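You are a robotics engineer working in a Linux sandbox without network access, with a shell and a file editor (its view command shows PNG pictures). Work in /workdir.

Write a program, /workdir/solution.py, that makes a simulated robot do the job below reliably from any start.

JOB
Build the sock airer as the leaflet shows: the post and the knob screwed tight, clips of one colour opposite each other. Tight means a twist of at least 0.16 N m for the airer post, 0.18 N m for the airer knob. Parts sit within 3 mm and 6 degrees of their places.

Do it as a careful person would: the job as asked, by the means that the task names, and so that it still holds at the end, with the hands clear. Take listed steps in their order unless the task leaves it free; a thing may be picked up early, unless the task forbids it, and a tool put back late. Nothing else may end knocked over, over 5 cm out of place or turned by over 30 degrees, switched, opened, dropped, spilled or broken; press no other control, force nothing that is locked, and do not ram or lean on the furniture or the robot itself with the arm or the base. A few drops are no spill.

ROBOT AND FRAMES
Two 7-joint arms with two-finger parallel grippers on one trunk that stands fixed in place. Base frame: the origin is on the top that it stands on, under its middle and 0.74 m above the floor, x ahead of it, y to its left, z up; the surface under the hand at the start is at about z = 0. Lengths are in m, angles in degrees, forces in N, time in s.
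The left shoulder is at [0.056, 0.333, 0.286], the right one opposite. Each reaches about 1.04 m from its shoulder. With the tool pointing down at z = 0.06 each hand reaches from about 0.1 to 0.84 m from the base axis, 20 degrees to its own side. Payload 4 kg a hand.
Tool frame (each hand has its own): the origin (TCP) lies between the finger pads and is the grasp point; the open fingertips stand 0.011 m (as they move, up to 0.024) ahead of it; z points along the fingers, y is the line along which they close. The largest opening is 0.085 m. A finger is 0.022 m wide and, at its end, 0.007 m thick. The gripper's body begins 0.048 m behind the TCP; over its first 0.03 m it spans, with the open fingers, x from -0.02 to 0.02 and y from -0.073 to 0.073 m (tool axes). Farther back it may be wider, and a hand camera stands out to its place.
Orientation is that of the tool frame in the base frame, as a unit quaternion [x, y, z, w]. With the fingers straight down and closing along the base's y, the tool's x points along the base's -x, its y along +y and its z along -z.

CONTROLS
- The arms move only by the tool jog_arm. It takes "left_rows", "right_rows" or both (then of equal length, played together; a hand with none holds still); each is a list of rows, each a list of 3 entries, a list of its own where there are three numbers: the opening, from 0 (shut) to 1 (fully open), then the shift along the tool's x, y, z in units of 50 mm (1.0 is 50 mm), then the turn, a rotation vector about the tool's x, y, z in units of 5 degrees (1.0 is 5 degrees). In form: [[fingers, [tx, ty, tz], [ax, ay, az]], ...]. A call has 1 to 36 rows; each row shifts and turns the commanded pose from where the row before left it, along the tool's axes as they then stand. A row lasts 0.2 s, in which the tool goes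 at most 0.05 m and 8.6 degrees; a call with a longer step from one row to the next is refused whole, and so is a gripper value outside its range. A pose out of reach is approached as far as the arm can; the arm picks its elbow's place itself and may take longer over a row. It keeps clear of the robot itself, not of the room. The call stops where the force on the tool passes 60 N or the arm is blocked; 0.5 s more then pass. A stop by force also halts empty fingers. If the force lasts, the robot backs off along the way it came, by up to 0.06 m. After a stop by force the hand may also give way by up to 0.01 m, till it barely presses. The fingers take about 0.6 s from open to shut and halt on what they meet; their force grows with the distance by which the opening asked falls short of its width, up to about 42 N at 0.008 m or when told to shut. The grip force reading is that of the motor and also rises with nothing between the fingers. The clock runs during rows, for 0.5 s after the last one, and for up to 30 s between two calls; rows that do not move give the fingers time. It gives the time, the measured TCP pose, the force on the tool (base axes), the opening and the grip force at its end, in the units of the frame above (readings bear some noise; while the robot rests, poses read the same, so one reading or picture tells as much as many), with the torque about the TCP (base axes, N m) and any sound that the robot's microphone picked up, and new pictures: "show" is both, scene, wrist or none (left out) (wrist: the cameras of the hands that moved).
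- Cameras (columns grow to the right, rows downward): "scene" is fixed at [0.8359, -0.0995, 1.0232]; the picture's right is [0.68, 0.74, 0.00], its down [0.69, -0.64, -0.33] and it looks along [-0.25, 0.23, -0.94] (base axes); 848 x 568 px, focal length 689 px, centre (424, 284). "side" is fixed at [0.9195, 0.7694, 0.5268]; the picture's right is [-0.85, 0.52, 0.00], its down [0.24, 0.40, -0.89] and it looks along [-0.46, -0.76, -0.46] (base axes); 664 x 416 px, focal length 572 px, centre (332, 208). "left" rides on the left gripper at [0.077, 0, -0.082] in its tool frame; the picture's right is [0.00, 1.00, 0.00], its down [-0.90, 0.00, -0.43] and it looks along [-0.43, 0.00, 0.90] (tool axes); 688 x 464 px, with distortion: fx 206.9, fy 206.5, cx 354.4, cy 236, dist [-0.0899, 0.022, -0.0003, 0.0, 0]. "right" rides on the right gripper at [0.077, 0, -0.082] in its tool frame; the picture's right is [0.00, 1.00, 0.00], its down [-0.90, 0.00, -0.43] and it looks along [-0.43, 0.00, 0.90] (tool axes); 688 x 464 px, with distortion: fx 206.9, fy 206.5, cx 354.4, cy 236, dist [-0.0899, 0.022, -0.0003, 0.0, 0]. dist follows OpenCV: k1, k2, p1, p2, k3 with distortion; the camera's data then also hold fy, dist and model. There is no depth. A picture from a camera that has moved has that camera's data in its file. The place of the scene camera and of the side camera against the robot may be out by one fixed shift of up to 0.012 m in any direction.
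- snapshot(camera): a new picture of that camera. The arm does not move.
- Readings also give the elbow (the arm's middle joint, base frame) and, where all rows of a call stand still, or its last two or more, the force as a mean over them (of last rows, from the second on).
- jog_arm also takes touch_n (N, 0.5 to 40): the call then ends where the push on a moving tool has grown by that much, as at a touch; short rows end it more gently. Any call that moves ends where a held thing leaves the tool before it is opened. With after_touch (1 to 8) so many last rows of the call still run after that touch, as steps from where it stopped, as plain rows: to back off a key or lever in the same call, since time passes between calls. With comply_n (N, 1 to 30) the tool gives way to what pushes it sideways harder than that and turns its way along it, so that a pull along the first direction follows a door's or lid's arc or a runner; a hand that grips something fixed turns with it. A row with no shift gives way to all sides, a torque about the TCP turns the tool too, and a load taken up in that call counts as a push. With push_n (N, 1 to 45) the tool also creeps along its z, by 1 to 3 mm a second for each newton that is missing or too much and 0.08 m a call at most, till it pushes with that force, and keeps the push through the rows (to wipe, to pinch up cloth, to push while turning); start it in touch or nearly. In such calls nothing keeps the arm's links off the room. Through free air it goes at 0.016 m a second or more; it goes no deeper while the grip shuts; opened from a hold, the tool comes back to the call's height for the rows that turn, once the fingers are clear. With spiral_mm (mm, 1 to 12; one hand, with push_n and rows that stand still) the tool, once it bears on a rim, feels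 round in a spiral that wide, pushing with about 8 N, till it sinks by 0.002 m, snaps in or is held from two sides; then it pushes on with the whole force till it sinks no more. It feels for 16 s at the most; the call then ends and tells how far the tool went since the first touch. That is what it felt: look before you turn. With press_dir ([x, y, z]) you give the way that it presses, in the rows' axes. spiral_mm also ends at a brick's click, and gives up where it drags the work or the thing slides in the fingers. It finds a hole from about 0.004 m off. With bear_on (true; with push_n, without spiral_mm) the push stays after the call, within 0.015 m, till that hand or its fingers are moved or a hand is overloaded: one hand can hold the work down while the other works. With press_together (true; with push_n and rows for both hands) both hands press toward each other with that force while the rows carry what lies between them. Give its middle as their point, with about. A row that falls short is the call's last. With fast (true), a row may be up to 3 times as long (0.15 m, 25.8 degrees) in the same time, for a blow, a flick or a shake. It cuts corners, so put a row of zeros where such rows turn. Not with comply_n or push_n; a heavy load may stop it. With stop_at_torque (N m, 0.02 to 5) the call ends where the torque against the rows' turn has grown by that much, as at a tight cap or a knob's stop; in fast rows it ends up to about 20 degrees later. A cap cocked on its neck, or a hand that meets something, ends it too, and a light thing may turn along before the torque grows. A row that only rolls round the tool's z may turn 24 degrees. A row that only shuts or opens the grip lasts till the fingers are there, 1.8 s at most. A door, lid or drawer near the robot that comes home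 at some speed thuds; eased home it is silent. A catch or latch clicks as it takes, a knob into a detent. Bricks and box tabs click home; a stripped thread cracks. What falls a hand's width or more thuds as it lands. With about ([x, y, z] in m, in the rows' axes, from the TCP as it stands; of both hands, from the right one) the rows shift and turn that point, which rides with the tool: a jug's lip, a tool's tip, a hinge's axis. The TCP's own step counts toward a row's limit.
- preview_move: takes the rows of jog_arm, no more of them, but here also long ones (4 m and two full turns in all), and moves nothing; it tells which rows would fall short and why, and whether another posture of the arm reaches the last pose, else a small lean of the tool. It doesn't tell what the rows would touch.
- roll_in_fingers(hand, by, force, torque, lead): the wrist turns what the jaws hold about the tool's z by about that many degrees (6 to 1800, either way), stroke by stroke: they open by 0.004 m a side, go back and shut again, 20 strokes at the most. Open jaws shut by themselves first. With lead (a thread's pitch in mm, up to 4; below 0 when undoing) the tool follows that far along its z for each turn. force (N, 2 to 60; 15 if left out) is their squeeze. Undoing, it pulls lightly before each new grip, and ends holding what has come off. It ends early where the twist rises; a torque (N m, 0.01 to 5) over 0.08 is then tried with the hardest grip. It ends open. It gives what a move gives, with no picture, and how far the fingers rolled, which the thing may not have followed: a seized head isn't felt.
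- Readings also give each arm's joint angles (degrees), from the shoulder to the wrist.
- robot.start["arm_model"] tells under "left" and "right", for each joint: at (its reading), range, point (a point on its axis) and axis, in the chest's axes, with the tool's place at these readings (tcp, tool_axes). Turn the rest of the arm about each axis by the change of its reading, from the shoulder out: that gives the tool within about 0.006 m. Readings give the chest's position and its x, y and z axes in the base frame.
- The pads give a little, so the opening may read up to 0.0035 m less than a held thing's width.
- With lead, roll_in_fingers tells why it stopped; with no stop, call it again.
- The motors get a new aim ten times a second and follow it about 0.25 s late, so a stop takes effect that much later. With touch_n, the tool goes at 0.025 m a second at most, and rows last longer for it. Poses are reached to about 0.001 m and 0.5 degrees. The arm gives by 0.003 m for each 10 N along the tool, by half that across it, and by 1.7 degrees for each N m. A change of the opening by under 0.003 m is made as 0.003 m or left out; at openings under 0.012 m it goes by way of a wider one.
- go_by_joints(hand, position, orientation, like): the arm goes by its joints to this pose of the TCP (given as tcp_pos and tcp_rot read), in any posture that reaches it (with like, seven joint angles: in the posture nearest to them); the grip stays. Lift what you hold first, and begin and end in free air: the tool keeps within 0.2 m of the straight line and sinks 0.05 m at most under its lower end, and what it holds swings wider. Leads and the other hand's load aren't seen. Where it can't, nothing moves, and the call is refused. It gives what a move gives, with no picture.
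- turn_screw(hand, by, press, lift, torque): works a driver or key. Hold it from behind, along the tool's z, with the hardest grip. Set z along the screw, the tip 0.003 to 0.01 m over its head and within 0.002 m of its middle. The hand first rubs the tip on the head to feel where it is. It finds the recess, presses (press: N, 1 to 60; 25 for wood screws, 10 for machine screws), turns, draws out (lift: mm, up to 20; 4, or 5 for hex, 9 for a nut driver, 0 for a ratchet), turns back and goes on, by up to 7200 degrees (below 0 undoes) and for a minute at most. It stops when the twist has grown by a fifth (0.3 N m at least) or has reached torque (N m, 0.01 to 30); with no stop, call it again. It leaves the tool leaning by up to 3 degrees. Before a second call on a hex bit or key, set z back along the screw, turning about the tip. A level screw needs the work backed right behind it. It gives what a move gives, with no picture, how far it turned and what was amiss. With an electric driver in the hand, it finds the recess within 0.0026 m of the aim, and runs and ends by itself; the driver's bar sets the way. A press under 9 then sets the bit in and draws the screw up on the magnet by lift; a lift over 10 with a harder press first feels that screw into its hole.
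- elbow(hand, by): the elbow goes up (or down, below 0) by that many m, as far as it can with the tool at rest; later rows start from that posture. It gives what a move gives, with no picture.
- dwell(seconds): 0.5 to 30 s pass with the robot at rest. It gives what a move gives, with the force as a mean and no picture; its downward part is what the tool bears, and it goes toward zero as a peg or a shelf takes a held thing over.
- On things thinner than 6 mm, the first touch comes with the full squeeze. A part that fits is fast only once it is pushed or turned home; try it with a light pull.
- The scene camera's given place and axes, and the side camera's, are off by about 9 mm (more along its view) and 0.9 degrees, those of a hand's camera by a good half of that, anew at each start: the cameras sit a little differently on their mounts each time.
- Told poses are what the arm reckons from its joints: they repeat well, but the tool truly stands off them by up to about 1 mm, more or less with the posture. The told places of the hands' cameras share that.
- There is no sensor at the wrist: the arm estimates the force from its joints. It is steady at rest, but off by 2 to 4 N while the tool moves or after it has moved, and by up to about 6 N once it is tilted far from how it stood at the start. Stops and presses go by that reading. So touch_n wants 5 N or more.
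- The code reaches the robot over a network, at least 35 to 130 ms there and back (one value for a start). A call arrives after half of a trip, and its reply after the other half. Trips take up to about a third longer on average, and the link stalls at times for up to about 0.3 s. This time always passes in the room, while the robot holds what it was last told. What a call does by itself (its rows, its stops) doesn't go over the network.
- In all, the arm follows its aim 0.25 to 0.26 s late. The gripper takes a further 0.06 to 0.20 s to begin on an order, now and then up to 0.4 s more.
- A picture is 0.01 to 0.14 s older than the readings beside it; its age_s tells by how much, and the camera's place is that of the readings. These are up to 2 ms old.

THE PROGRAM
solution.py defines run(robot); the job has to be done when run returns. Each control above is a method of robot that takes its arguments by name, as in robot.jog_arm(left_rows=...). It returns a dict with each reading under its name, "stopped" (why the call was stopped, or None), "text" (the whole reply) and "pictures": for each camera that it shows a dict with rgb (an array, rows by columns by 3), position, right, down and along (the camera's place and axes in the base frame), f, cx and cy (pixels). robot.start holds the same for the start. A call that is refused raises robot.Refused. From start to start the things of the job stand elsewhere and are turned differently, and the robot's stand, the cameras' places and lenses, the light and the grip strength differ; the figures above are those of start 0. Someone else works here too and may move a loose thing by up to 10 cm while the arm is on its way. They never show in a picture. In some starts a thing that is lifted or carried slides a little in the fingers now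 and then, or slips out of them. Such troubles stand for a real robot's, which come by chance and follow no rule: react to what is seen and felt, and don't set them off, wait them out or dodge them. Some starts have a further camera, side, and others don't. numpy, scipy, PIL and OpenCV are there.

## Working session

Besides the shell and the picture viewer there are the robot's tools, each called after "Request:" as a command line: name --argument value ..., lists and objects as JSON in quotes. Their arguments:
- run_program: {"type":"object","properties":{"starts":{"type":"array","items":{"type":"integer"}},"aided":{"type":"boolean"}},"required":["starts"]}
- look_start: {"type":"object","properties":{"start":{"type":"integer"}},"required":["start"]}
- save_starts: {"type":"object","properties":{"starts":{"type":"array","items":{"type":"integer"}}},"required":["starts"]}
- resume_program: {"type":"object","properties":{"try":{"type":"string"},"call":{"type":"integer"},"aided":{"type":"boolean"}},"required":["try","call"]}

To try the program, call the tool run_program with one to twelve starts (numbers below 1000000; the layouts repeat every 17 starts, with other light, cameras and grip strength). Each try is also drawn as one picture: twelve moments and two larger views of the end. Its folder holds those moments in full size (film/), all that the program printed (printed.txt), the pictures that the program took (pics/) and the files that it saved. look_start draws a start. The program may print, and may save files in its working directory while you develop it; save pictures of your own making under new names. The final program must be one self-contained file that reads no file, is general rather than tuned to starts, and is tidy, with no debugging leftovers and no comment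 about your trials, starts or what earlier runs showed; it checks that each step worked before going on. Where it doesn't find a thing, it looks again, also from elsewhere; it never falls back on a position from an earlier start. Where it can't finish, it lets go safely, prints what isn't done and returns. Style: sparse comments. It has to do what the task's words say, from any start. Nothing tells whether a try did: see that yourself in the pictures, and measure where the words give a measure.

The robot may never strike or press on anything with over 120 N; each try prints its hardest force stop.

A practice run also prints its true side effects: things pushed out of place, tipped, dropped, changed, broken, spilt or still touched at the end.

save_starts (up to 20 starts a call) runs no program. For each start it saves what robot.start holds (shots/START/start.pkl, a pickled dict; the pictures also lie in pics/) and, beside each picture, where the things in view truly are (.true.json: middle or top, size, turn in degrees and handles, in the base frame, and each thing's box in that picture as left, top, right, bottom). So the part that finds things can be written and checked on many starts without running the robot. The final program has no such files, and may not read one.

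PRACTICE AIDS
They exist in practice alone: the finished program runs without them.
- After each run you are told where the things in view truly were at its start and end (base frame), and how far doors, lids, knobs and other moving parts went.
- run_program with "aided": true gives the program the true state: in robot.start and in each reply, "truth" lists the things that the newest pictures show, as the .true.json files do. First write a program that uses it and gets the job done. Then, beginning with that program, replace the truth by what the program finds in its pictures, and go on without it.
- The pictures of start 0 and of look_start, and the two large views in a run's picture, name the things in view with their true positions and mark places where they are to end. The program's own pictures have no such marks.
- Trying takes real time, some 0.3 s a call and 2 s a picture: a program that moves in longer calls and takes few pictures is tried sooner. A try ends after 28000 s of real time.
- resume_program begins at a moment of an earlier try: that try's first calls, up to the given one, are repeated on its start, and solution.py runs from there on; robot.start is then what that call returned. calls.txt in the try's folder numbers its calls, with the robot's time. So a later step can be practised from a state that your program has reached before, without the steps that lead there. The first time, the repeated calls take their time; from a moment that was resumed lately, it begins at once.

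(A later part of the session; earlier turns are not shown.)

Request:
run_program --starts '[500,501,502,503,504,505,506,507,508,509,510,511]'

```text
start 500: the program ran to its end; ended at 1160 s after 607 calls; force stops 0; side effects: none; picture: runs/054_start500/film.png
truly, at the start (base frame, m): airer foot middle [0.488, 0.015, 0.021], turned 64.0 degrees; airer hub middle [0.481, -0.253, 0.014], turned 66.0 degrees; airer arm middle [0.593, 0.223, 0.07], turned 80.0 degrees; orange sock clip middle [0.61, 0.323, 0.047], turned 80.0 degrees; airer arm middle [0.538, 0.232, 0.07], turned 80.0 degrees; blue sock clip middle [0.5, 0.342, 0.047], turned 80.0 degrees; airer arm middle [0.483, 0.242, 0.07], turned 80.0 degrees; orange sock clip middle [0.555, 0.332, 0.047], turned 80.0 degrees; airer arm middle [0.428, 0.251, 0.07], turned 80.0 degrees; blue sock clip middle [0.445, 0.351, 0.047], turned 80.0 degrees; lock disc middle [0.597, -0.243, 0.009], turned 96.0 degrees; airer post middle [0.449, -0.325, 0.076], turned 90.0 degrees; airer knob middle [0.577, -0.301, 0.019], turned 101.0 degrees; airer arm tray middle [0.518, 0.278, 0.037], turned 80.0 degrees; sock airer leaflet middle [0.205, -0.011, 0.133], turned 78.0 degrees; airer post tray middle [0.524, -0.275, 0.009], turned 90.0 degrees
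truly, at the end (base frame, m): airer foot middle [0.49, 0.015, 0.021], turned 58.0 degrees; airer hub middle [0.49, 0.015, 0.128], turned 97.0 degrees; airer arm middle [0.482, 0.079, 0.134], turned 97.0 degrees; orange sock clip middle [0.477, 0.116, 0.121], turned 97.0 degrees; airer arm middle [0.426, 0.006, 0.134], turned -173.0 degrees; blue sock clip middle [0.593, 0.029, 0.121], turned 5.0 degrees; airer arm middle [0.499, -0.049, 0.134], turned -82.0 degrees; orange sock clip middle [0.504, -0.087, 0.121], turned -81.0 degrees; airer arm middle [0.554, 0.023, 0.134], turned 8.0 degrees; blue sock clip middle [0.387, 0.002, 0.121], turned 11.0 degrees; lock disc middle [0.489, 0.014, 0.153], turned 100.0 degrees; airer post middle [0.49, 0.015, 0.1], turned 129.0 degrees; airer knob middle [0.49, 0.015, 0.177], turned -116.0 degrees; airer arm tray middle [0.517, 0.278, 0.037], turned 80.0 degrees; airer post tray middle [0.524, -0.275, 0.009], turned 90.0 degrees; blue pyjama top middle [0.496, 0.779, 0.035], its own corners (two of the hem, then the upper outer ends) [[0.472, 0.839, 0.001], [0.519, 0.788, 0.001], [0.485, 0.673, 0.001], [0.457, 0.754, 0.001]], the middle of its top edge [0.475, 0.763, 0.077], 17% lying open
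The airer is built.

start 501: the program ran to its end; ended at 854 s after 508 calls; force stops 0; side effects: none; picture: runs/054_start501/film.png
truly, at the start (base frame, m): airer foot middle [0.477, -0.005, 0.021], turned -97.0 degrees; airer hub middle [0.466, -0.261, 0.014], turned 94.0 degrees; airer arm middle [0.589, 0.219, 0.07], turned 80.0 degrees; orange sock clip middle [0.607, 0.319, 0.047], turned 80.0 degrees; airer arm middle [0.534, 0.229, 0.07], turned 80.0 degrees; blue sock clip middle [0.497, 0.338, 0.047], turned 80.0 degrees; airer arm middle [0.479, 0.239, 0.07], turned 80.0 degrees; orange sock clip middle [0.552, 0.329, 0.047], turned 80.0 degrees; airer arm middle [0.424, 0.248, 0.07], turned 80.0 degrees; blue sock clip middle [0.442, 0.348, 0.047], turned 80.0 degrees; lock disc middle [0.557, -0.243, 0.009], turned 116.0 degrees; airer post middle [0.504, -0.353, 0.019], turned 61.0 degrees; airer knob middle [0.609, -0.305, 0.019], turned 38.0 degrees; airer arm tray middle [0.514, 0.274, 0.037], turned 80.0 degrees; sock airer leaflet middle [0.214, -0.05, 0.133], turned 99.0 degrees; airer post tray middle [0.529, -0.306, 0.009], turned 94.0 degrees
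truly, at the end (base frame, m): airer foot middle [0.477, -0.005, 0.021], turned -97.0 degrees; airer hub middle [0.477, -0.005, 0.128], turned 92.0 degrees; airer arm middle [0.474, 0.06, 0.132], turned 92.0 degrees; orange sock clip middle [0.607, 0.319, 0.047], turned 80.0 degrees; airer arm middle [0.412, -0.008, 0.132], turned -178.0 degrees; blue sock clip middle [0.497, 0.338, 0.047], turned 80.0 degrees; airer arm middle [0.48, -0.069, 0.132], turned -88.0 degrees; orange sock clip middle [0.552, 0.329, 0.047], turned 80.0 degrees; airer arm middle [0.541, -0.002, 0.132], turned 2.0 degrees; blue sock clip middle [0.442, 0.348, 0.047], turned 80.0 degrees; lock disc middle [0.477, -0.005, 0.154], turned 153.0 degrees; airer post middle [0.477, -0.005, 0.1], turned -70.0 degrees; airer knob middle [0.592, -0.082, 0.015], turned 24.0 degrees; airer arm tray middle [0.514, 0.274, 0.037], turned 80.0 degrees; airer post tray middle [0.529, -0.306, 0.009], turned 94.0 degrees; blue pyjama top middle [0.496, 0.779, 0.035], its own corners (two of the hem, then the upper outer ends) [[0.472, 0.839, 0.001], [0.519, 0.788, 0.001], [0.485, 0.673, 0.001], [0.457, 0.754, 0.001]], the middle of its top edge [0.474, 0.763, 0.077], 17% lying open
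Stopped, as the fingers find no room beside the part. Not done: setting the knob, screwing the knob down, lining up the arms, tightening the knob, checking the arms, finding the eyes, hanging clip 1, hanging clip 2, hanging clip 3, hanging clip 4, the last check

start 502: the program ran to its end; ended at 1130 s after 604 calls; force stops 0; side effects: none; picture: runs/054_start502/film.png
truly, at the start (base frame, m): airer foot middle [0.497, -0.007, 0.021], turned -103.0 degrees; airer hub middle [0.491, -0.275, 0.014], turned -162.0 degrees; airer arm middle [0.614, 0.187, 0.07], turned 87.0 degrees; orange sock clip middle [0.619, 0.288, 0.047], turned 87.0 degrees; airer arm middle [0.558, 0.19, 0.07], turned 87.0 degrees; blue sock clip middle [0.507, 0.294, 0.047], turned 87.0 degrees; airer arm middle [0.502, 0.193, 0.07], turned 87.0 degrees; orange sock clip middle [0.563, 0.291, 0.047], turned 87.0 degrees; airer arm middle [0.446, 0.196, 0.07], turned 87.0 degrees; blue sock clip middle [0.452, 0.297, 0.047], turned 87.0 degrees; lock disc middle [0.599, -0.288, 0.009], turned -104.0 degrees; airer post middle [0.501, -0.341, 0.019], turned -18.0 degrees; airer knob middle [0.584, -0.375, 0.023], turned 90.0 degrees; sock airer leaflet middle [0.266, -0.136, 0.133], turned 90.0 degrees; airer arm tray middle [0.532, 0.233, 0.037], turned 87.0 degrees; airer post tray middle [0.524, -0.325, 0.009], turned 90.0 degrees
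truly, at the end (base frame, m): airer foot middle [0.497, -0.008, 0.021], turned -106.0 degrees; airer hub middle [0.498, -0.007, 0.128], turned -175.0 degrees; airer arm middle [0.493, 0.057, 0.134], turned 95.0 degrees; orange sock clip middle [0.489, 0.096, 0.121], turned 95.0 degrees; airer arm middle [0.433, -0.012, 0.134], turned -176.0 degrees; blue sock clip middle [0.6, 0.001, 0.121], turned 4.0 degrees; airer arm middle [0.502, -0.072, 0.134], turned -86.0 degrees; orange sock clip middle [0.506, -0.109, 0.121], turned 95.0 degrees; airer arm middle [0.562, -0.002, 0.134], turned 5.0 degrees; blue sock clip middle [0.394, -0.015, 0.121], turned 5.0 degrees; lock disc middle [0.497, -0.007, 0.153], turned -65.0 degrees; airer post middle [0.497, -0.008, 0.1], turned -73.0 degrees; airer knob middle [0.497, -0.007, 0.177], turned 97.0 degrees; airer post tray middle [0.524, -0.324, 0.009], turned 90.0 degrees; blue pyjama top middle [0.496, 0.729, 0.035], its own corners (two of the hem, then the upper outer ends) [[0.472, 0.789, 0.001], [0.519, 0.738, 0.001], [0.485, 0.623, 0.001], [0.457, 0.704, 0.001]], the middle of its top edge [0.475, 0.713, 0.077], 17% lying open; airer arm tray middle [0.532, 0.233, 0.037], turned 87.0 degrees
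The airer is built.

start 503: the program ran to its end; ended at 1124 s after 594 calls; force stops 0; side effects: none; picture: runs/054_start503/film.png
truly, at the start (base frame, m): airer foot middle [0.508, 0.032, 0.021], turned -63.0 degrees; airer hub middle [0.476, -0.198, 0.014], turned -166.0 degrees; airer arm middle [0.619, 0.283, 0.07], turned 96.0 degrees; orange sock clip middle [0.608, 0.384, 0.047], turned 96.0 degrees; airer arm middle [0.563, 0.278, 0.07], turned 96.0 degrees; blue sock clip middle [0.497, 0.372, 0.047], turned 96.0 degrees; airer arm middle [0.507, 0.272, 0.07], turned 96.0 degrees; orange sock clip middle [0.552, 0.378, 0.047], turned 96.0 degrees; airer arm middle [0.452, 0.266, 0.07], turned 96.0 degrees; blue sock clip middle [0.441, 0.366, 0.047], turned 96.0 degrees; lock disc middle [0.598, -0.179, 0.009], turned 93.0 degrees; airer post middle [0.494, -0.264, 0.019], turned 93.0 degrees; airer knob middle [0.604, -0.279, 0.023], turned 93.0 degrees; airer arm tray middle [0.531, 0.316, 0.037], turned 96.0 degrees; sock airer leaflet middle [0.238, -0.064, 0.133], turned 91.0 degrees; airer post tray middle [0.541, -0.232, 0.009], turned 93.0 degrees
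truly, at the end (base frame, m): airer foot middle [0.508, 0.032, 0.021], turned -63.0 degrees; airer hub middle [0.509, 0.031, 0.128], turned -171.0 degrees; airer arm middle [0.499, 0.095, 0.134], turned 98.0 degrees; orange sock clip middle [0.494, 0.134, 0.121], turned 99.0 degrees; airer arm middle [0.445, 0.022, 0.134], turned -171.0 degrees; blue sock clip middle [0.406, 0.016, 0.121], turned 9.0 degrees; airer arm middle [0.519, -0.033, 0.134], turned -81.0 degrees; orange sock clip middle [0.524, -0.07, 0.121], turned 100.0 degrees; airer arm middle [0.573, 0.041, 0.134], turned 9.0 degrees; blue sock clip middle [0.611, 0.047, 0.121], turned 8.0 degrees; lock disc middle [0.508, 0.031, 0.153], turned 122.0 degrees; airer post middle [0.508, 0.032, 0.1], turned -36.0 degrees; airer knob middle [0.508, 0.032, 0.177], turned 108.0 degrees; airer arm tray middle [0.531, 0.316, 0.037], turned 96.0 degrees; airer post tray middle [0.541, -0.232, 0.009], turned 93.0 degrees; thread tape reel middle [0.138, -0.507, 0.023], turned 90.0 degrees
The airer is built.

start 504: the program ran to its end; ended at 1136 s after 611 calls; force stops 0; side effects: none; picture: runs/054_start504/film.png
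truly, at the start (base frame, m): airer foot middle [0.507, -0.031, 0.021], turned -9.0 degrees; airer hub middle [0.493, -0.303, 0.014], turned -3.0 degrees; airer arm middle [0.608, 0.184, 0.07], turned 90.0 degrees; orange sock clip middle [0.608, 0.285, 0.047], turned 90.0 degrees; airer arm middle [0.552, 0.184, 0.07], turned 90.0 degrees; blue sock clip middle [0.496, 0.285, 0.047], turned 90.0 degrees; airer arm middle [0.496, 0.184, 0.07], turned 90.0 degrees; orange sock clip middle [0.552, 0.285, 0.047], turned 90.0 degrees; airer arm middle [0.44, 0.184, 0.07], turned 90.0 degrees; blue sock clip middle [0.44, 0.285, 0.047], turned 90.0 degrees; lock disc middle [0.592, -0.281, 0.009], turned 93.0 degrees; airer post middle [0.447, -0.367, 0.019], turned 64.0 degrees; airer knob middle [0.597, -0.381, 0.023], turned 93.0 degrees; airer arm tray middle [0.524, 0.225, 0.037], turned 90.0 degrees; sock airer leaflet middle [0.217, -0.048, 0.133], turned 86.0 degrees; airer post tray middle [0.535, -0.334, 0.009], turned 93.0 degrees
truly, at the end (base frame, m): airer foot middle [0.507, -0.031, 0.021], turned -11.0 degrees; airer hub middle [0.507, -0.031, 0.128], turned 0.0 degrees; airer arm middle [0.507, 0.034, 0.134], turned 90.0 degrees; orange sock clip middle [0.506, 0.073, 0.121], turned 91.0 degrees; airer arm middle [0.442, -0.03, 0.134], turned 180.0 degrees; blue sock clip middle [0.61, -0.032, 0.121], turned 180.0 degrees; airer arm middle [0.506, -0.096, 0.134], turned -90.0 degrees; orange sock clip middle [0.506, -0.134, 0.121], turned 90.0 degrees; airer arm middle [0.572, -0.031, 0.134], turned 0.0 degrees; blue sock clip middle [0.403, -0.03, 0.121], turned 0.0 degrees; lock disc middle [0.506, -0.03, 0.153], turned 121.0 degrees; airer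 post middle [0.507, -0.031, 0.1], turned -61.0 degrees; airer knob middle [0.507, -0.031, 0.177], turned 98.0 degrees; airer post tray middle [0.535, -0.334, 0.009], turned 93.0 degrees; blue pyjama top middle [0.496, 0.729, 0.035], its own corners (two of the hem, then the upper outer ends) [[0.472, 0.789, 0.001], [0.519, 0.738, 0.001], [0.485, 0.623, 0.001], [0.457, 0.704, 0.001]], the middle of its top edge [0.475, 0.713, 0.077], 17% lying open; airer arm tray middle [0.524, 0.225, 0.037], turned 90.0 degrees
The airer is built.

start 505: the program ran to its end; ended at 1138 s after 609 calls; force stops 0; side effects: none; picture: runs/054_start505/film.png
truly, at the start (base frame, m): airer foot middle [0.482, 0.066, 0.021], turned -65.0 degrees; airer hub middle [0.481, -0.137, 0.014], turned 91.0 degrees; airer arm middle [0.606, 0.31, 0.07], turned 90.0 degrees; orange sock clip middle [0.606, 0.411, 0.047], turned 90.0 degrees; airer arm middle [0.55, 0.31, 0.07], turned 90.0 degrees; blue sock clip middle [0.494, 0.411, 0.047], turned 90.0 degrees; airer arm middle [0.494, 0.31, 0.07], turned 90.0 degrees; orange sock clip middle [0.55, 0.411, 0.047], turned 90.0 degrees; airer arm middle [0.438, 0.31, 0.07], turned 90.0 degrees; blue sock clip middle [0.438, 0.411, 0.047], turned 90.0 degrees; lock disc middle [0.575, -0.134, 0.009], turned 56.0 degrees; airer post middle [0.512, -0.243, 0.019], turned 11.0 degrees; airer knob middle [0.6, -0.211, 0.019], turned 34.0 degrees; sock airer leaflet middle [0.222, -0.007, 0.133], turned 73.0 degrees; airer arm tray middle [0.522, 0.351, 0.037], turned 90.0 degrees; airer post tray middle [0.542, -0.186, 0.009], turned 91.0 degrees
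truly, at the end (base frame, m): airer foot middle [0.482, 0.066, 0.021], turned -65.0 degrees; airer hub middle [0.483, 0.066, 0.128], turned 100.0 degrees; airer arm middle [0.472, 0.13, 0.134], turned 99.0 degrees; orange sock clip middle [0.5, -0.036, 0.121], turned 101.0 degrees; airer arm middle [0.419, 0.055, 0.134], turned -170.0 degrees; blue sock clip middle [0.585, 0.084, 0.121], turned 9.0 degrees; airer arm middle [0.493, 0.002, 0.134], turned -80.0 degrees; orange sock clip middle [0.466, 0.169, 0.121], turned 99.0 degrees; airer arm middle [0.546, 0.077, 0.134], turned 10.0 degrees; blue sock clip middle [0.38, 0.049, 0.121], turned 10.0 degrees; lock disc middle [0.482, 0.066, 0.153], turned 85.0 degrees; airer post middle [0.482, 0.066, 0.1], turned -69.0 degrees; airer knob middle [0.482, 0.066, 0.177], turned -115.0 degrees; airer arm tray middle [0.522, 0.351, 0.037], turned 90.0 degrees; thread tape reel middle [0.138, -0.457, 0.023], turned 90.0 degrees; thread tape reel middle [0.14, -0.46, 0.008], turned 90.0 degrees
The airer is built.

start 506: the program ran to its end; ended at 1322 s after 711 calls; force stops 0; side effects: none; picture: runs/054_start506/film.png
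truly, at the start (base frame, m): airer foot middle [0.528, -0.095, 0.021], turned 163.0 degrees; airer hub middle [0.499, -0.369, 0.014], turned -84.0 degrees; airer arm middle [0.621, 0.138, 0.07], turned 99.0 degrees; orange sock clip middle [0.606, 0.239, 0.047], turned 99.0 degrees; airer arm middle [0.566, 0.13, 0.07], turned 99.0 degrees; blue sock clip middle [0.495, 0.222, 0.047], turned 99.0 degrees; airer arm middle [0.51, 0.122, 0.07], turned 99.0 degrees; orange sock clip middle [0.551, 0.23, 0.047], turned 99.0 degrees; airer arm middle [0.455, 0.113, 0.07], turned 99.0 degrees; blue sock clip middle [0.44, 0.213, 0.047], turned 99.0 degrees; lock disc middle [0.586, -0.329, 0.009], turned 98.0 degrees; airer post middle [0.554, -0.462, 0.019], turned 3.0 degrees; airer knob middle [0.601, -0.428, 0.023], turned 98.0 degrees; airer post tray middle [0.534, -0.387, 0.009], turned 98.0 degrees; airer arm tray middle [0.532, 0.167, 0.037], turned 99.0 degrees; sock airer leaflet middle [0.223, 0.0, 0.133], turned 93.0 degrees
truly, at the end (base frame, m): airer foot middle [0.528, -0.095, 0.021], turned 163.0 degrees; airer hub middle [0.528, -0.095, 0.128], turned -98.0 degrees; airer arm middle [0.538, -0.031, 0.134], turned 81.0 degrees; orange sock clip middle [0.544, 0.008, 0.121], turned 81.0 degrees; airer arm middle [0.465, -0.084, 0.134], turned 170.0 degrees; blue sock clip middle [0.631, -0.112, 0.121], turned 172.0 degrees; airer arm middle [0.52, -0.159, 0.134], turned -98.0 degrees; orange sock clip middle [0.514, -0.196, 0.121], turned 82.0 degrees; airer arm middle [0.592, -0.105, 0.134], turned -9.0 degrees; blue sock clip middle [0.427, -0.077, 0.121], turned 170.0 degrees; lock disc middle [0.528, -0.095, 0.153], turned 129.0 degrees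; airer post middle [0.528, -0.095, 0.1], turned -70.0 degrees; airer knob middle [0.528, -0.095, 0.177], turned 111.0 degrees; airer post tray middle [0.534, -0.387, 0.009], turned 98.0 degrees; blue pyjama top middle [0.496, 0.679, 0.035], its own corners (two of the hem, then the upper outer ends) [[0.472, 0.739, 0.001], [0.519, 0.688, 0.001], [0.485, 0.573, 0.001], [0.457, 0.654, 0.001]], the middle of its top edge [0.474, 0.663, 0.077], 17% lying open; tap grease tub middle [0.12, 0.46, 0.02], turned 70.0 degrees
The airer is built.

start 507: the program ran to its end; ended at 1209 s after 628 calls; force stops 0; side effects: none; picture: runs/054_start507/film.png
truly, at the start (base frame, m): airer foot middle [0.474, -0.12, 0.021], turned 176.0 degrees; airer hub middle [0.464, -0.325, 0.014], turned 90.0 degrees; airer arm middle [0.62, 0.141, 0.07], turned 96.0 degrees; orange sock clip middle [0.609, 0.242, 0.047], turned 96.0 degrees; airer arm middle [0.565, 0.135, 0.07], turned 96.0 degrees; blue sock clip middle [0.498, 0.229, 0.047], turned 96.0 degrees; airer arm middle [0.509, 0.129, 0.07], turned 96.0 degrees; orange sock clip middle [0.553, 0.236, 0.047], turned 96.0 degrees; airer arm middle [0.453, 0.122, 0.07], turned 96.0 degrees; blue sock clip middle [0.442, 0.223, 0.047], turned 96.0 degrees; lock disc middle [0.559, -0.325, 0.009], turned -30.0 degrees; airer post middle [0.481, -0.43, 0.019], turned 11.0 degrees; airer knob middle [0.583, -0.439, 0.019], turned 82.0 degrees; airer arm tray middle [0.532, 0.173, 0.037], turned 96.0 degrees; airer post tray middle [0.524, -0.375, 0.009], turned 90.0 degrees; sock airer leaflet middle [0.232, -0.062, 0.133], turned 100.0 degrees
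truly, at the end (base frame, m): airer foot middle [0.474, -0.12, 0.021], turned 176.0 degrees; airer hub middle [0.475, -0.12, 0.128], turned 87.0 degrees; airer arm middle [0.479, -0.056, 0.134], turned 87.0 degrees; orange sock clip middle [0.481, -0.017, 0.121], turned 87.0 degrees; airer arm middle [0.41, -0.117, 0.134], turned 176.0 degrees; blue sock clip middle [0.577, -0.128, 0.121], turned 176.0 degrees; airer arm middle [0.47, -0.185, 0.134], turned -94.0 degrees; orange sock clip middle [0.467, -0.223, 0.121], turned 87.0 degrees; airer arm middle [0.539, -0.125, 0.134], turned -4.0 degrees; blue sock clip middle [0.371, -0.114, 0.121], turned -3.0 degrees; lock disc middle [0.475, -0.121, 0.153], turned 2.0 degrees; airer post middle [0.474, -0.12, 0.1], turned -70.0 degrees; airer knob middle [0.474, -0.12, 0.177], turned -86.0 degrees; airer post tray middle [0.524, -0.375, 0.009], turned 90.0 degrees; blue pyjama top middle [0.496, 0.679, 0.035], its own corners (two of the hem, then the upper outer ends) [[0.472, 0.739, 0.001], [0.519, 0.688, 0.001], [0.485, 0.573, 0.001], [0.457, 0.654, 0.001]], the middle of its top edge [0.474, 0.663, 0.077], 17% lying open; airer arm tray middle [0.532, 0.173, 0.037], turned 96.0 degrees
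The airer is built.

start 508: the program ran to its end; ended at 1189 s after 634 calls; force stops 0; side effects: none; picture: runs/054_start508/film.png
truly, at the start (base frame, m): airer foot middle [0.441, 0.117, 0.021], turned 54.0 degrees; airer hub middle [0.401, -0.16, 0.014], turned -11.0 degrees; airer arm middle [0.566, 0.33, 0.07], turned 84.0 degrees; orange sock clip middle [0.577, 0.431, 0.047], turned 84.0 degrees; airer arm middle [0.51, 0.336, 0.07], turned 84.0 degrees; blue sock clip middle [0.465, 0.443, 0.047], turned 84.0 degrees; airer arm middle [0.455, 0.342, 0.07], turned 84.0 degrees; orange sock clip middle [0.521, 0.437, 0.047], turned 84.0 degrees; airer arm middle [0.399, 0.348, 0.07], turned 84.0 degrees; blue sock clip middle [0.41, 0.448, 0.047], turned 84.0 degrees; lock disc middle [0.504, -0.135, 0.009], turned -107.0 degrees; airer post middle [0.475, -0.2, 0.019], turned -136.0 degrees; airer knob middle [0.534, -0.225, 0.023], turned 90.0 degrees; sock airer leaflet middle [0.175, 0.02, 0.133], turned 95.0 degrees; airer arm tray middle [0.487, 0.38, 0.037], turned 84.0 degrees; airer post tray middle [0.474, -0.175, 0.009], turned 90.0 degrees
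truly, at the end (base frame, m): airer foot middle [0.441, 0.117, 0.021], turned 54.0 degrees; airer hub middle [0.441, 0.117, 0.128], turned 13.0 degrees; airer arm middle [0.426, 0.18, 0.134], turned 103.0 degrees; orange sock clip middle [0.417, 0.218, 0.121], turned 105.0 degrees; airer arm middle [0.378, 0.102, 0.134], turned -167.0 degrees; blue sock clip middle [0.541, 0.143, 0.121], turned 12.0 degrees; airer arm middle [0.456, 0.054, 0.134], turned -77.0 degrees; orange sock clip middle [0.465, 0.017, 0.121], turned -75.0 degrees; airer arm middle [0.504, 0.133, 0.134], turned 14.0 degrees; blue sock clip middle [0.341, 0.093, 0.121], turned 14.0 degrees; lock disc middle [0.441, 0.117, 0.153], turned -59.0 degrees; airer post middle [0.441, 0.117, 0.1], turned -71.0 degrees; airer knob middle [0.441, 0.117, 0.177], turned 90.0 degrees; airer arm tray middle [0.487, 0.38, 0.037], turned 84.0 degrees; airer post tray middle [0.474, -0.175, 0.009], turned 90.0 degrees; thread tape reel middle [0.088, -0.457, 0.023], turned 90.0 degrees
The airer is built.

start 509: the program ran to its end; ended at 1145 s after 625 calls; force stops 0; side effects: none; picture: runs/054_start509/film.png
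truly, at the start (base frame, m): airer foot middle [0.49, 0.07, 0.021], turned -45.0 degrees; airer hub middle [0.445, -0.15, 0.014], turned 41.0 degrees; airer arm middle [0.603, 0.318, 0.07], turned 87.0 degrees; orange sock clip middle [0.608, 0.419, 0.047], turned 87.0 degrees; airer arm middle [0.547, 0.321, 0.07], turned 87.0 degrees; blue sock clip middle [0.496, 0.425, 0.047], turned 87.0 degrees; airer arm middle [0.491, 0.324, 0.07], turned 87.0 degrees; orange sock clip middle [0.552, 0.422, 0.047], turned 87.0 degrees; airer arm middle [0.435, 0.327, 0.07], turned 87.0 degrees; blue sock clip middle [0.44, 0.428, 0.047], turned 87.0 degrees; lock disc middle [0.584, -0.125, 0.009], turned 90.0 degrees; airer post middle [0.472, -0.244, 0.019], turned 4.0 degrees; airer knob middle [0.579, -0.212, 0.019], turned -101.0 degrees; airer post tray middle [0.524, -0.175, 0.009], turned 90.0 degrees; airer arm tray middle [0.521, 0.364, 0.037], turned 87.0 degrees; thread tape reel middle [0.138, -0.457, 0.023], turned 90.0 degrees
truly, at the end (base frame, m): airer foot middle [0.489, 0.07, 0.021], turned -44.0 degrees; airer hub middle [0.489, 0.07, 0.128], turned 100.0 degrees; airer arm middle [0.478, 0.134, 0.134], turned 100.0 degrees; orange sock clip middle [0.472, 0.172, 0.121], turned 101.0 degrees; airer arm middle [0.426, 0.058, 0.134], turned -170.0 degrees; blue sock clip middle [0.59, 0.088, 0.121], turned 10.0 degrees; airer arm middle [0.501, 0.006, 0.134], turned -80.0 degrees; orange sock clip middle [0.507, -0.031, 0.121], turned -80.0 degrees; airer arm middle [0.553, 0.081, 0.134], turned 10.0 degrees; blue sock clip middle [0.387, 0.051, 0.121], turned 11.0 degrees; lock disc middle [0.489, 0.07, 0.153], turned 115.0 degrees; airer post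 middle [0.489, 0.07, 0.1], turned -60.0 degrees; airer knob middle [0.489, 0.07, 0.177], turned -89.0 degrees; airer arm tray middle [0.521, 0.364, 0.037], turned 87.0 degrees; thread tape reel middle [0.138, -0.457, 0.023], turned 90.0 degrees; thread tape reel middle [0.14, -0.46, 0.008], turned 90.0 degrees
The airer is built.

start 510: the program ran to its end; ended at 1132 s after 608 calls; force stops 0; side effects: none; picture: runs/054_start510/film.png
truly, at the start (base frame, m): airer foot middle [0.487, 0.071, 0.021], turned 154.0 degrees; airer hub middle [0.474, -0.193, 0.014], turned -112.0 degrees; airer arm middle [0.599, 0.263, 0.07], turned 86.0 degrees; orange sock clip middle [0.607, 0.364, 0.047], turned 86.0 degrees; airer arm middle [0.543, 0.267, 0.07], turned 86.0 degrees; blue sock clip middle [0.495, 0.372, 0.047], turned 86.0 degrees; airer arm middle [0.488, 0.271, 0.07], turned 86.0 degrees; orange sock clip middle [0.551, 0.368, 0.047], turned 86.0 degrees; airer arm middle [0.432, 0.275, 0.07], turned 86.0 degrees; blue sock clip middle [0.439, 0.376, 0.047], turned 86.0 degrees; lock disc middle [0.584, -0.175, 0.009], turned 90.0 degrees; airer post middle [0.521, -0.313, 0.019], turned 11.0 degrees; airer knob middle [0.584, -0.275, 0.023], turned 90.0 degrees; airer arm tray middle [0.518, 0.31, 0.037], turned 86.0 degrees; sock airer leaflet middle [0.223, -0.043, 0.133], turned 94.0 degrees; airer post tray middle [0.524, -0.225, 0.009], turned 90.0 degrees
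truly, at the end (base frame, m): airer foot middle [0.487, 0.071, 0.021], turned 154.0 degrees; airer hub middle [0.487, 0.071, 0.128], turned -80.0 degrees; airer arm middle [0.477, 0.135, 0.134], turned 99.0 degrees; orange sock clip middle [0.47, 0.174, 0.121], turned 100.0 degrees; airer arm middle [0.424, 0.059, 0.134], turned -169.0 degrees; blue sock clip middle [0.386, 0.052, 0.121], turned 11.0 degrees; airer arm middle [0.498, 0.007, 0.134], turned -80.0 degrees; orange sock clip middle [0.504, -0.03, 0.121], turned 100.0 degrees; airer arm middle [0.551, 0.082, 0.134], turned 10.0 degrees; blue sock clip middle [0.589, 0.089, 0.121], turned 10.0 degrees; lock disc middle [0.486, 0.072, 0.153], turned 122.0 degrees; airer post middle [0.487, 0.071, 0.1], turned -70.0 degrees; airer knob middle [0.487, 0.071, 0.177], turned 95.0 degrees; airer arm tray middle [0.518, 0.31, 0.037], turned 86.0 degrees; airer post tray middle [0.524, -0.225, 0.009], turned 90.0 degrees; thread tape reel middle [0.138, -0.507, 0.023], turned 90.0 degrees
The airer is built.

start 511: the program ran to its end; ended at 1172 s after 607 calls; force stops 0; side effects: none; picture: runs/054_start511/film.png
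truly, at the start (base frame, m): airer foot middle [0.462, -0.037, 0.021], turned -161.0 degrees; airer hub middle [0.466, -0.299, 0.014], turned 88.0 degrees; airer arm middle [0.606, 0.176, 0.07], turned 89.0 degrees; orange sock clip middle [0.607, 0.278, 0.047], turned 89.0 degrees; airer arm middle [0.55, 0.177, 0.07], turned 89.0 degrees; blue sock clip middle [0.495, 0.28, 0.047], turned 89.0 degrees; airer arm middle [0.494, 0.178, 0.07], turned 89.0 degrees; orange sock clip middle [0.551, 0.279, 0.047], turned 89.0 degrees; airer arm middle [0.438, 0.179, 0.07], turned 89.0 degrees; blue sock clip middle [0.439, 0.281, 0.047], turned 89.0 degrees; lock disc middle [0.555, -0.305, 0.009], turned 65.0 degrees; airer post middle [0.476, -0.433, 0.019], turned -20.0 degrees; airer knob middle [0.593, -0.373, 0.019], turned -122.0 degrees; airer arm tray middle [0.522, 0.219, 0.037], turned 89.0 degrees; sock airer leaflet middle [0.214, 0.023, 0.133], turned 95.0 degrees; airer post tray middle [0.524, -0.351, 0.009], turned 88.0 degrees
truly, at the end (base frame, m): airer foot middle [0.463, -0.037, 0.021], turned -161.0 degrees; airer hub middle [0.463, -0.037, 0.128], turned 88.0 degrees; airer arm middle [0.398, -0.034, 0.134], turned 178.0 degrees; orange sock clip middle [0.466, 0.066, 0.121], turned 89.0 degrees; airer arm middle [0.465, 0.028, 0.134], turned 88.0 degrees; blue sock clip middle [0.566, -0.039, 0.121], turned 178.0 degrees; airer arm middle [0.461, -0.102, 0.134], turned -92.0 degrees; orange sock clip middle [0.46, -0.14, 0.121], turned 89.0 degrees; airer arm middle [0.528, -0.039, 0.134], turned -1.0 degrees; blue sock clip middle [0.36, -0.032, 0.121], turned -1.0 degrees; lock disc middle [0.462, -0.037, 0.153], turned 95.0 degrees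; airer post middle [0.463, -0.037, 0.1], turned -82.0 degrees; airer knob middle [0.463, -0.037, 0.177], turned -112.0 degrees; airer post tray middle [0.524, -0.351, 0.009], turned 88.0 degrees; blue pyjama top middle [0.496, 0.729, 0.035], its own corners (two of the hem, then the upper outer ends) [[0.472, 0.789, 0.001], [0.519, 0.738, 0.001], [0.485, 0.623, 0.001], [0.457, 0.704, 0.001]], the middle of its top edge [0.475, 0.713, 0.077], 17% lying open; airer arm tray middle [0.522, 0.219, 0.037], turned 89.0 degrees
The airer is built.
```

```bash
cd /workdir && ls runs/054_start501 && cat runs/054_start501/printed.txt && ls runs/054_start501/pics | tail -40 && tail -90 runs/054_start501/calls.txt | cut -c1-220
```

```text
calls.txt
film
film.png
pics
printed.txt
solution.py
Stopped, as the fingers find no room beside the part. Not done: setting the knob, screwing the knob down, lining up the arms, tightening the knob, checking the arms, finding the eyes, hanging clip 1, hanging clip 2, hanging clip 3, hanging clip 4, the last check
463_right.json
463_right.png
466_right.json
466_right.png
470_right.json
470_right.png
474_right.json
474_right.png
481_right.json
481_right.png
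484_right.json
484_right.png
488_right.json
488_right.png
493_right.json
493_right.png
500_right.json
500_right.png
503_right.json
503_right.png
507_right.json
507_right.png
511_right.json
511_right.png
518_right.json
518_right.png
521_right.json
521_right.png
526_right.json
526_right.png
530_right.json
530_right.png
537_right.json
537_right.png
540_right.json
540_right.png
544_right.json
544_right.png
548_right.json
548_right.png
419 733.7 s snapshot
420 735.1 s jog_arm
421 736.4 s dwell
422 736.5 s snapshot
423 740.0 s jog_arm
424 741.0 s jog_arm
425 742.2 s dwell
426 742.3 s snapshot
427 745.8 s jog_arm
428 747.6 s jog_arm
429 748.8 s dwell
430 748.9 s snapshot
431 750.3 s dwell
432 751.5 s dwell
433 753.0 s jog_arm
434 754.6 s jog_arm
435 756.2 s jog_arm
436 757.5 s dwell
437 757.6 s snapshot
438 759.0 s jog_arm
439 760.3 s dwell
440 760.4 s snapshot
441 763.9 s jog_arm
442 764.9 s jog_arm
443 766.1 s dwell
444 766.3 s snapshot
445 769.6 s jog_arm
446 771.5 s jog_arm
447 772.7 s dwell
448 772.8 s snapshot
449 774.2 s dwell
450 775.5 s dwell
451 776.9 s jog_arm
452 778.5 s jog_arm
453 780.2 s jog_arm
454 781.4 s dwell
455 781.5 s snapshot
456 783.0 s jog_arm
457 784.2 s dwell
458 784.3 s snapshot
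459 787.8 s jog_arm
460 788.8 s jog_arm
461 790.0 s dwell
462 790.2 s snapshot
463 793.4 s jog_arm
464 795.2 s jog_arm
465 796.4 s dwell
466 796.5 s snapshot
467 797.9 s dwell
468 799.1 s dwell
469 800.6 s jog_arm
470 802.2 s jog_arm
471 803.9 s jog_arm
472 805.1 s dwell
473 805.2 s snapshot
474 806.6 s jog_arm
475 807.9 s dwell
476 808.0 s snapshot
477 811.5 s jog_arm
478 812.5 s jog_arm
479 813.7 s dwell
480 813.8 s snapshot
481 817.2 s jog_arm
482 819.1 s jog_arm
483 820.3 s dwell
484 820.4 s snapshot
485 821.8 s dwell
486 823.0 s dwell
487 824.5 s jog_arm
488 826.1 s jog_arm
489 827.7 s jog_arm
490 829.0 s dwell
491 829.1 s snapshot
492 830.6 s jog_arm
493 831.8 s dwell
494 831.9 s snapshot
495 835.4 s jog_arm
496 836.4 s jog_arm
497 837.6 s dwell
498 837.7 s snapshot
499 841.1 s jog_arm
500 843.0 s jog_arm
501 844.2 s dwell
502 844.3 s snapshot
503 845.7 s dwell
504 847.0 s dwell
505 848.4 s jog_arm
506 850.0 s jog_arm
507 851.2 s jog_arm
508 854.1 s jog_arm
```

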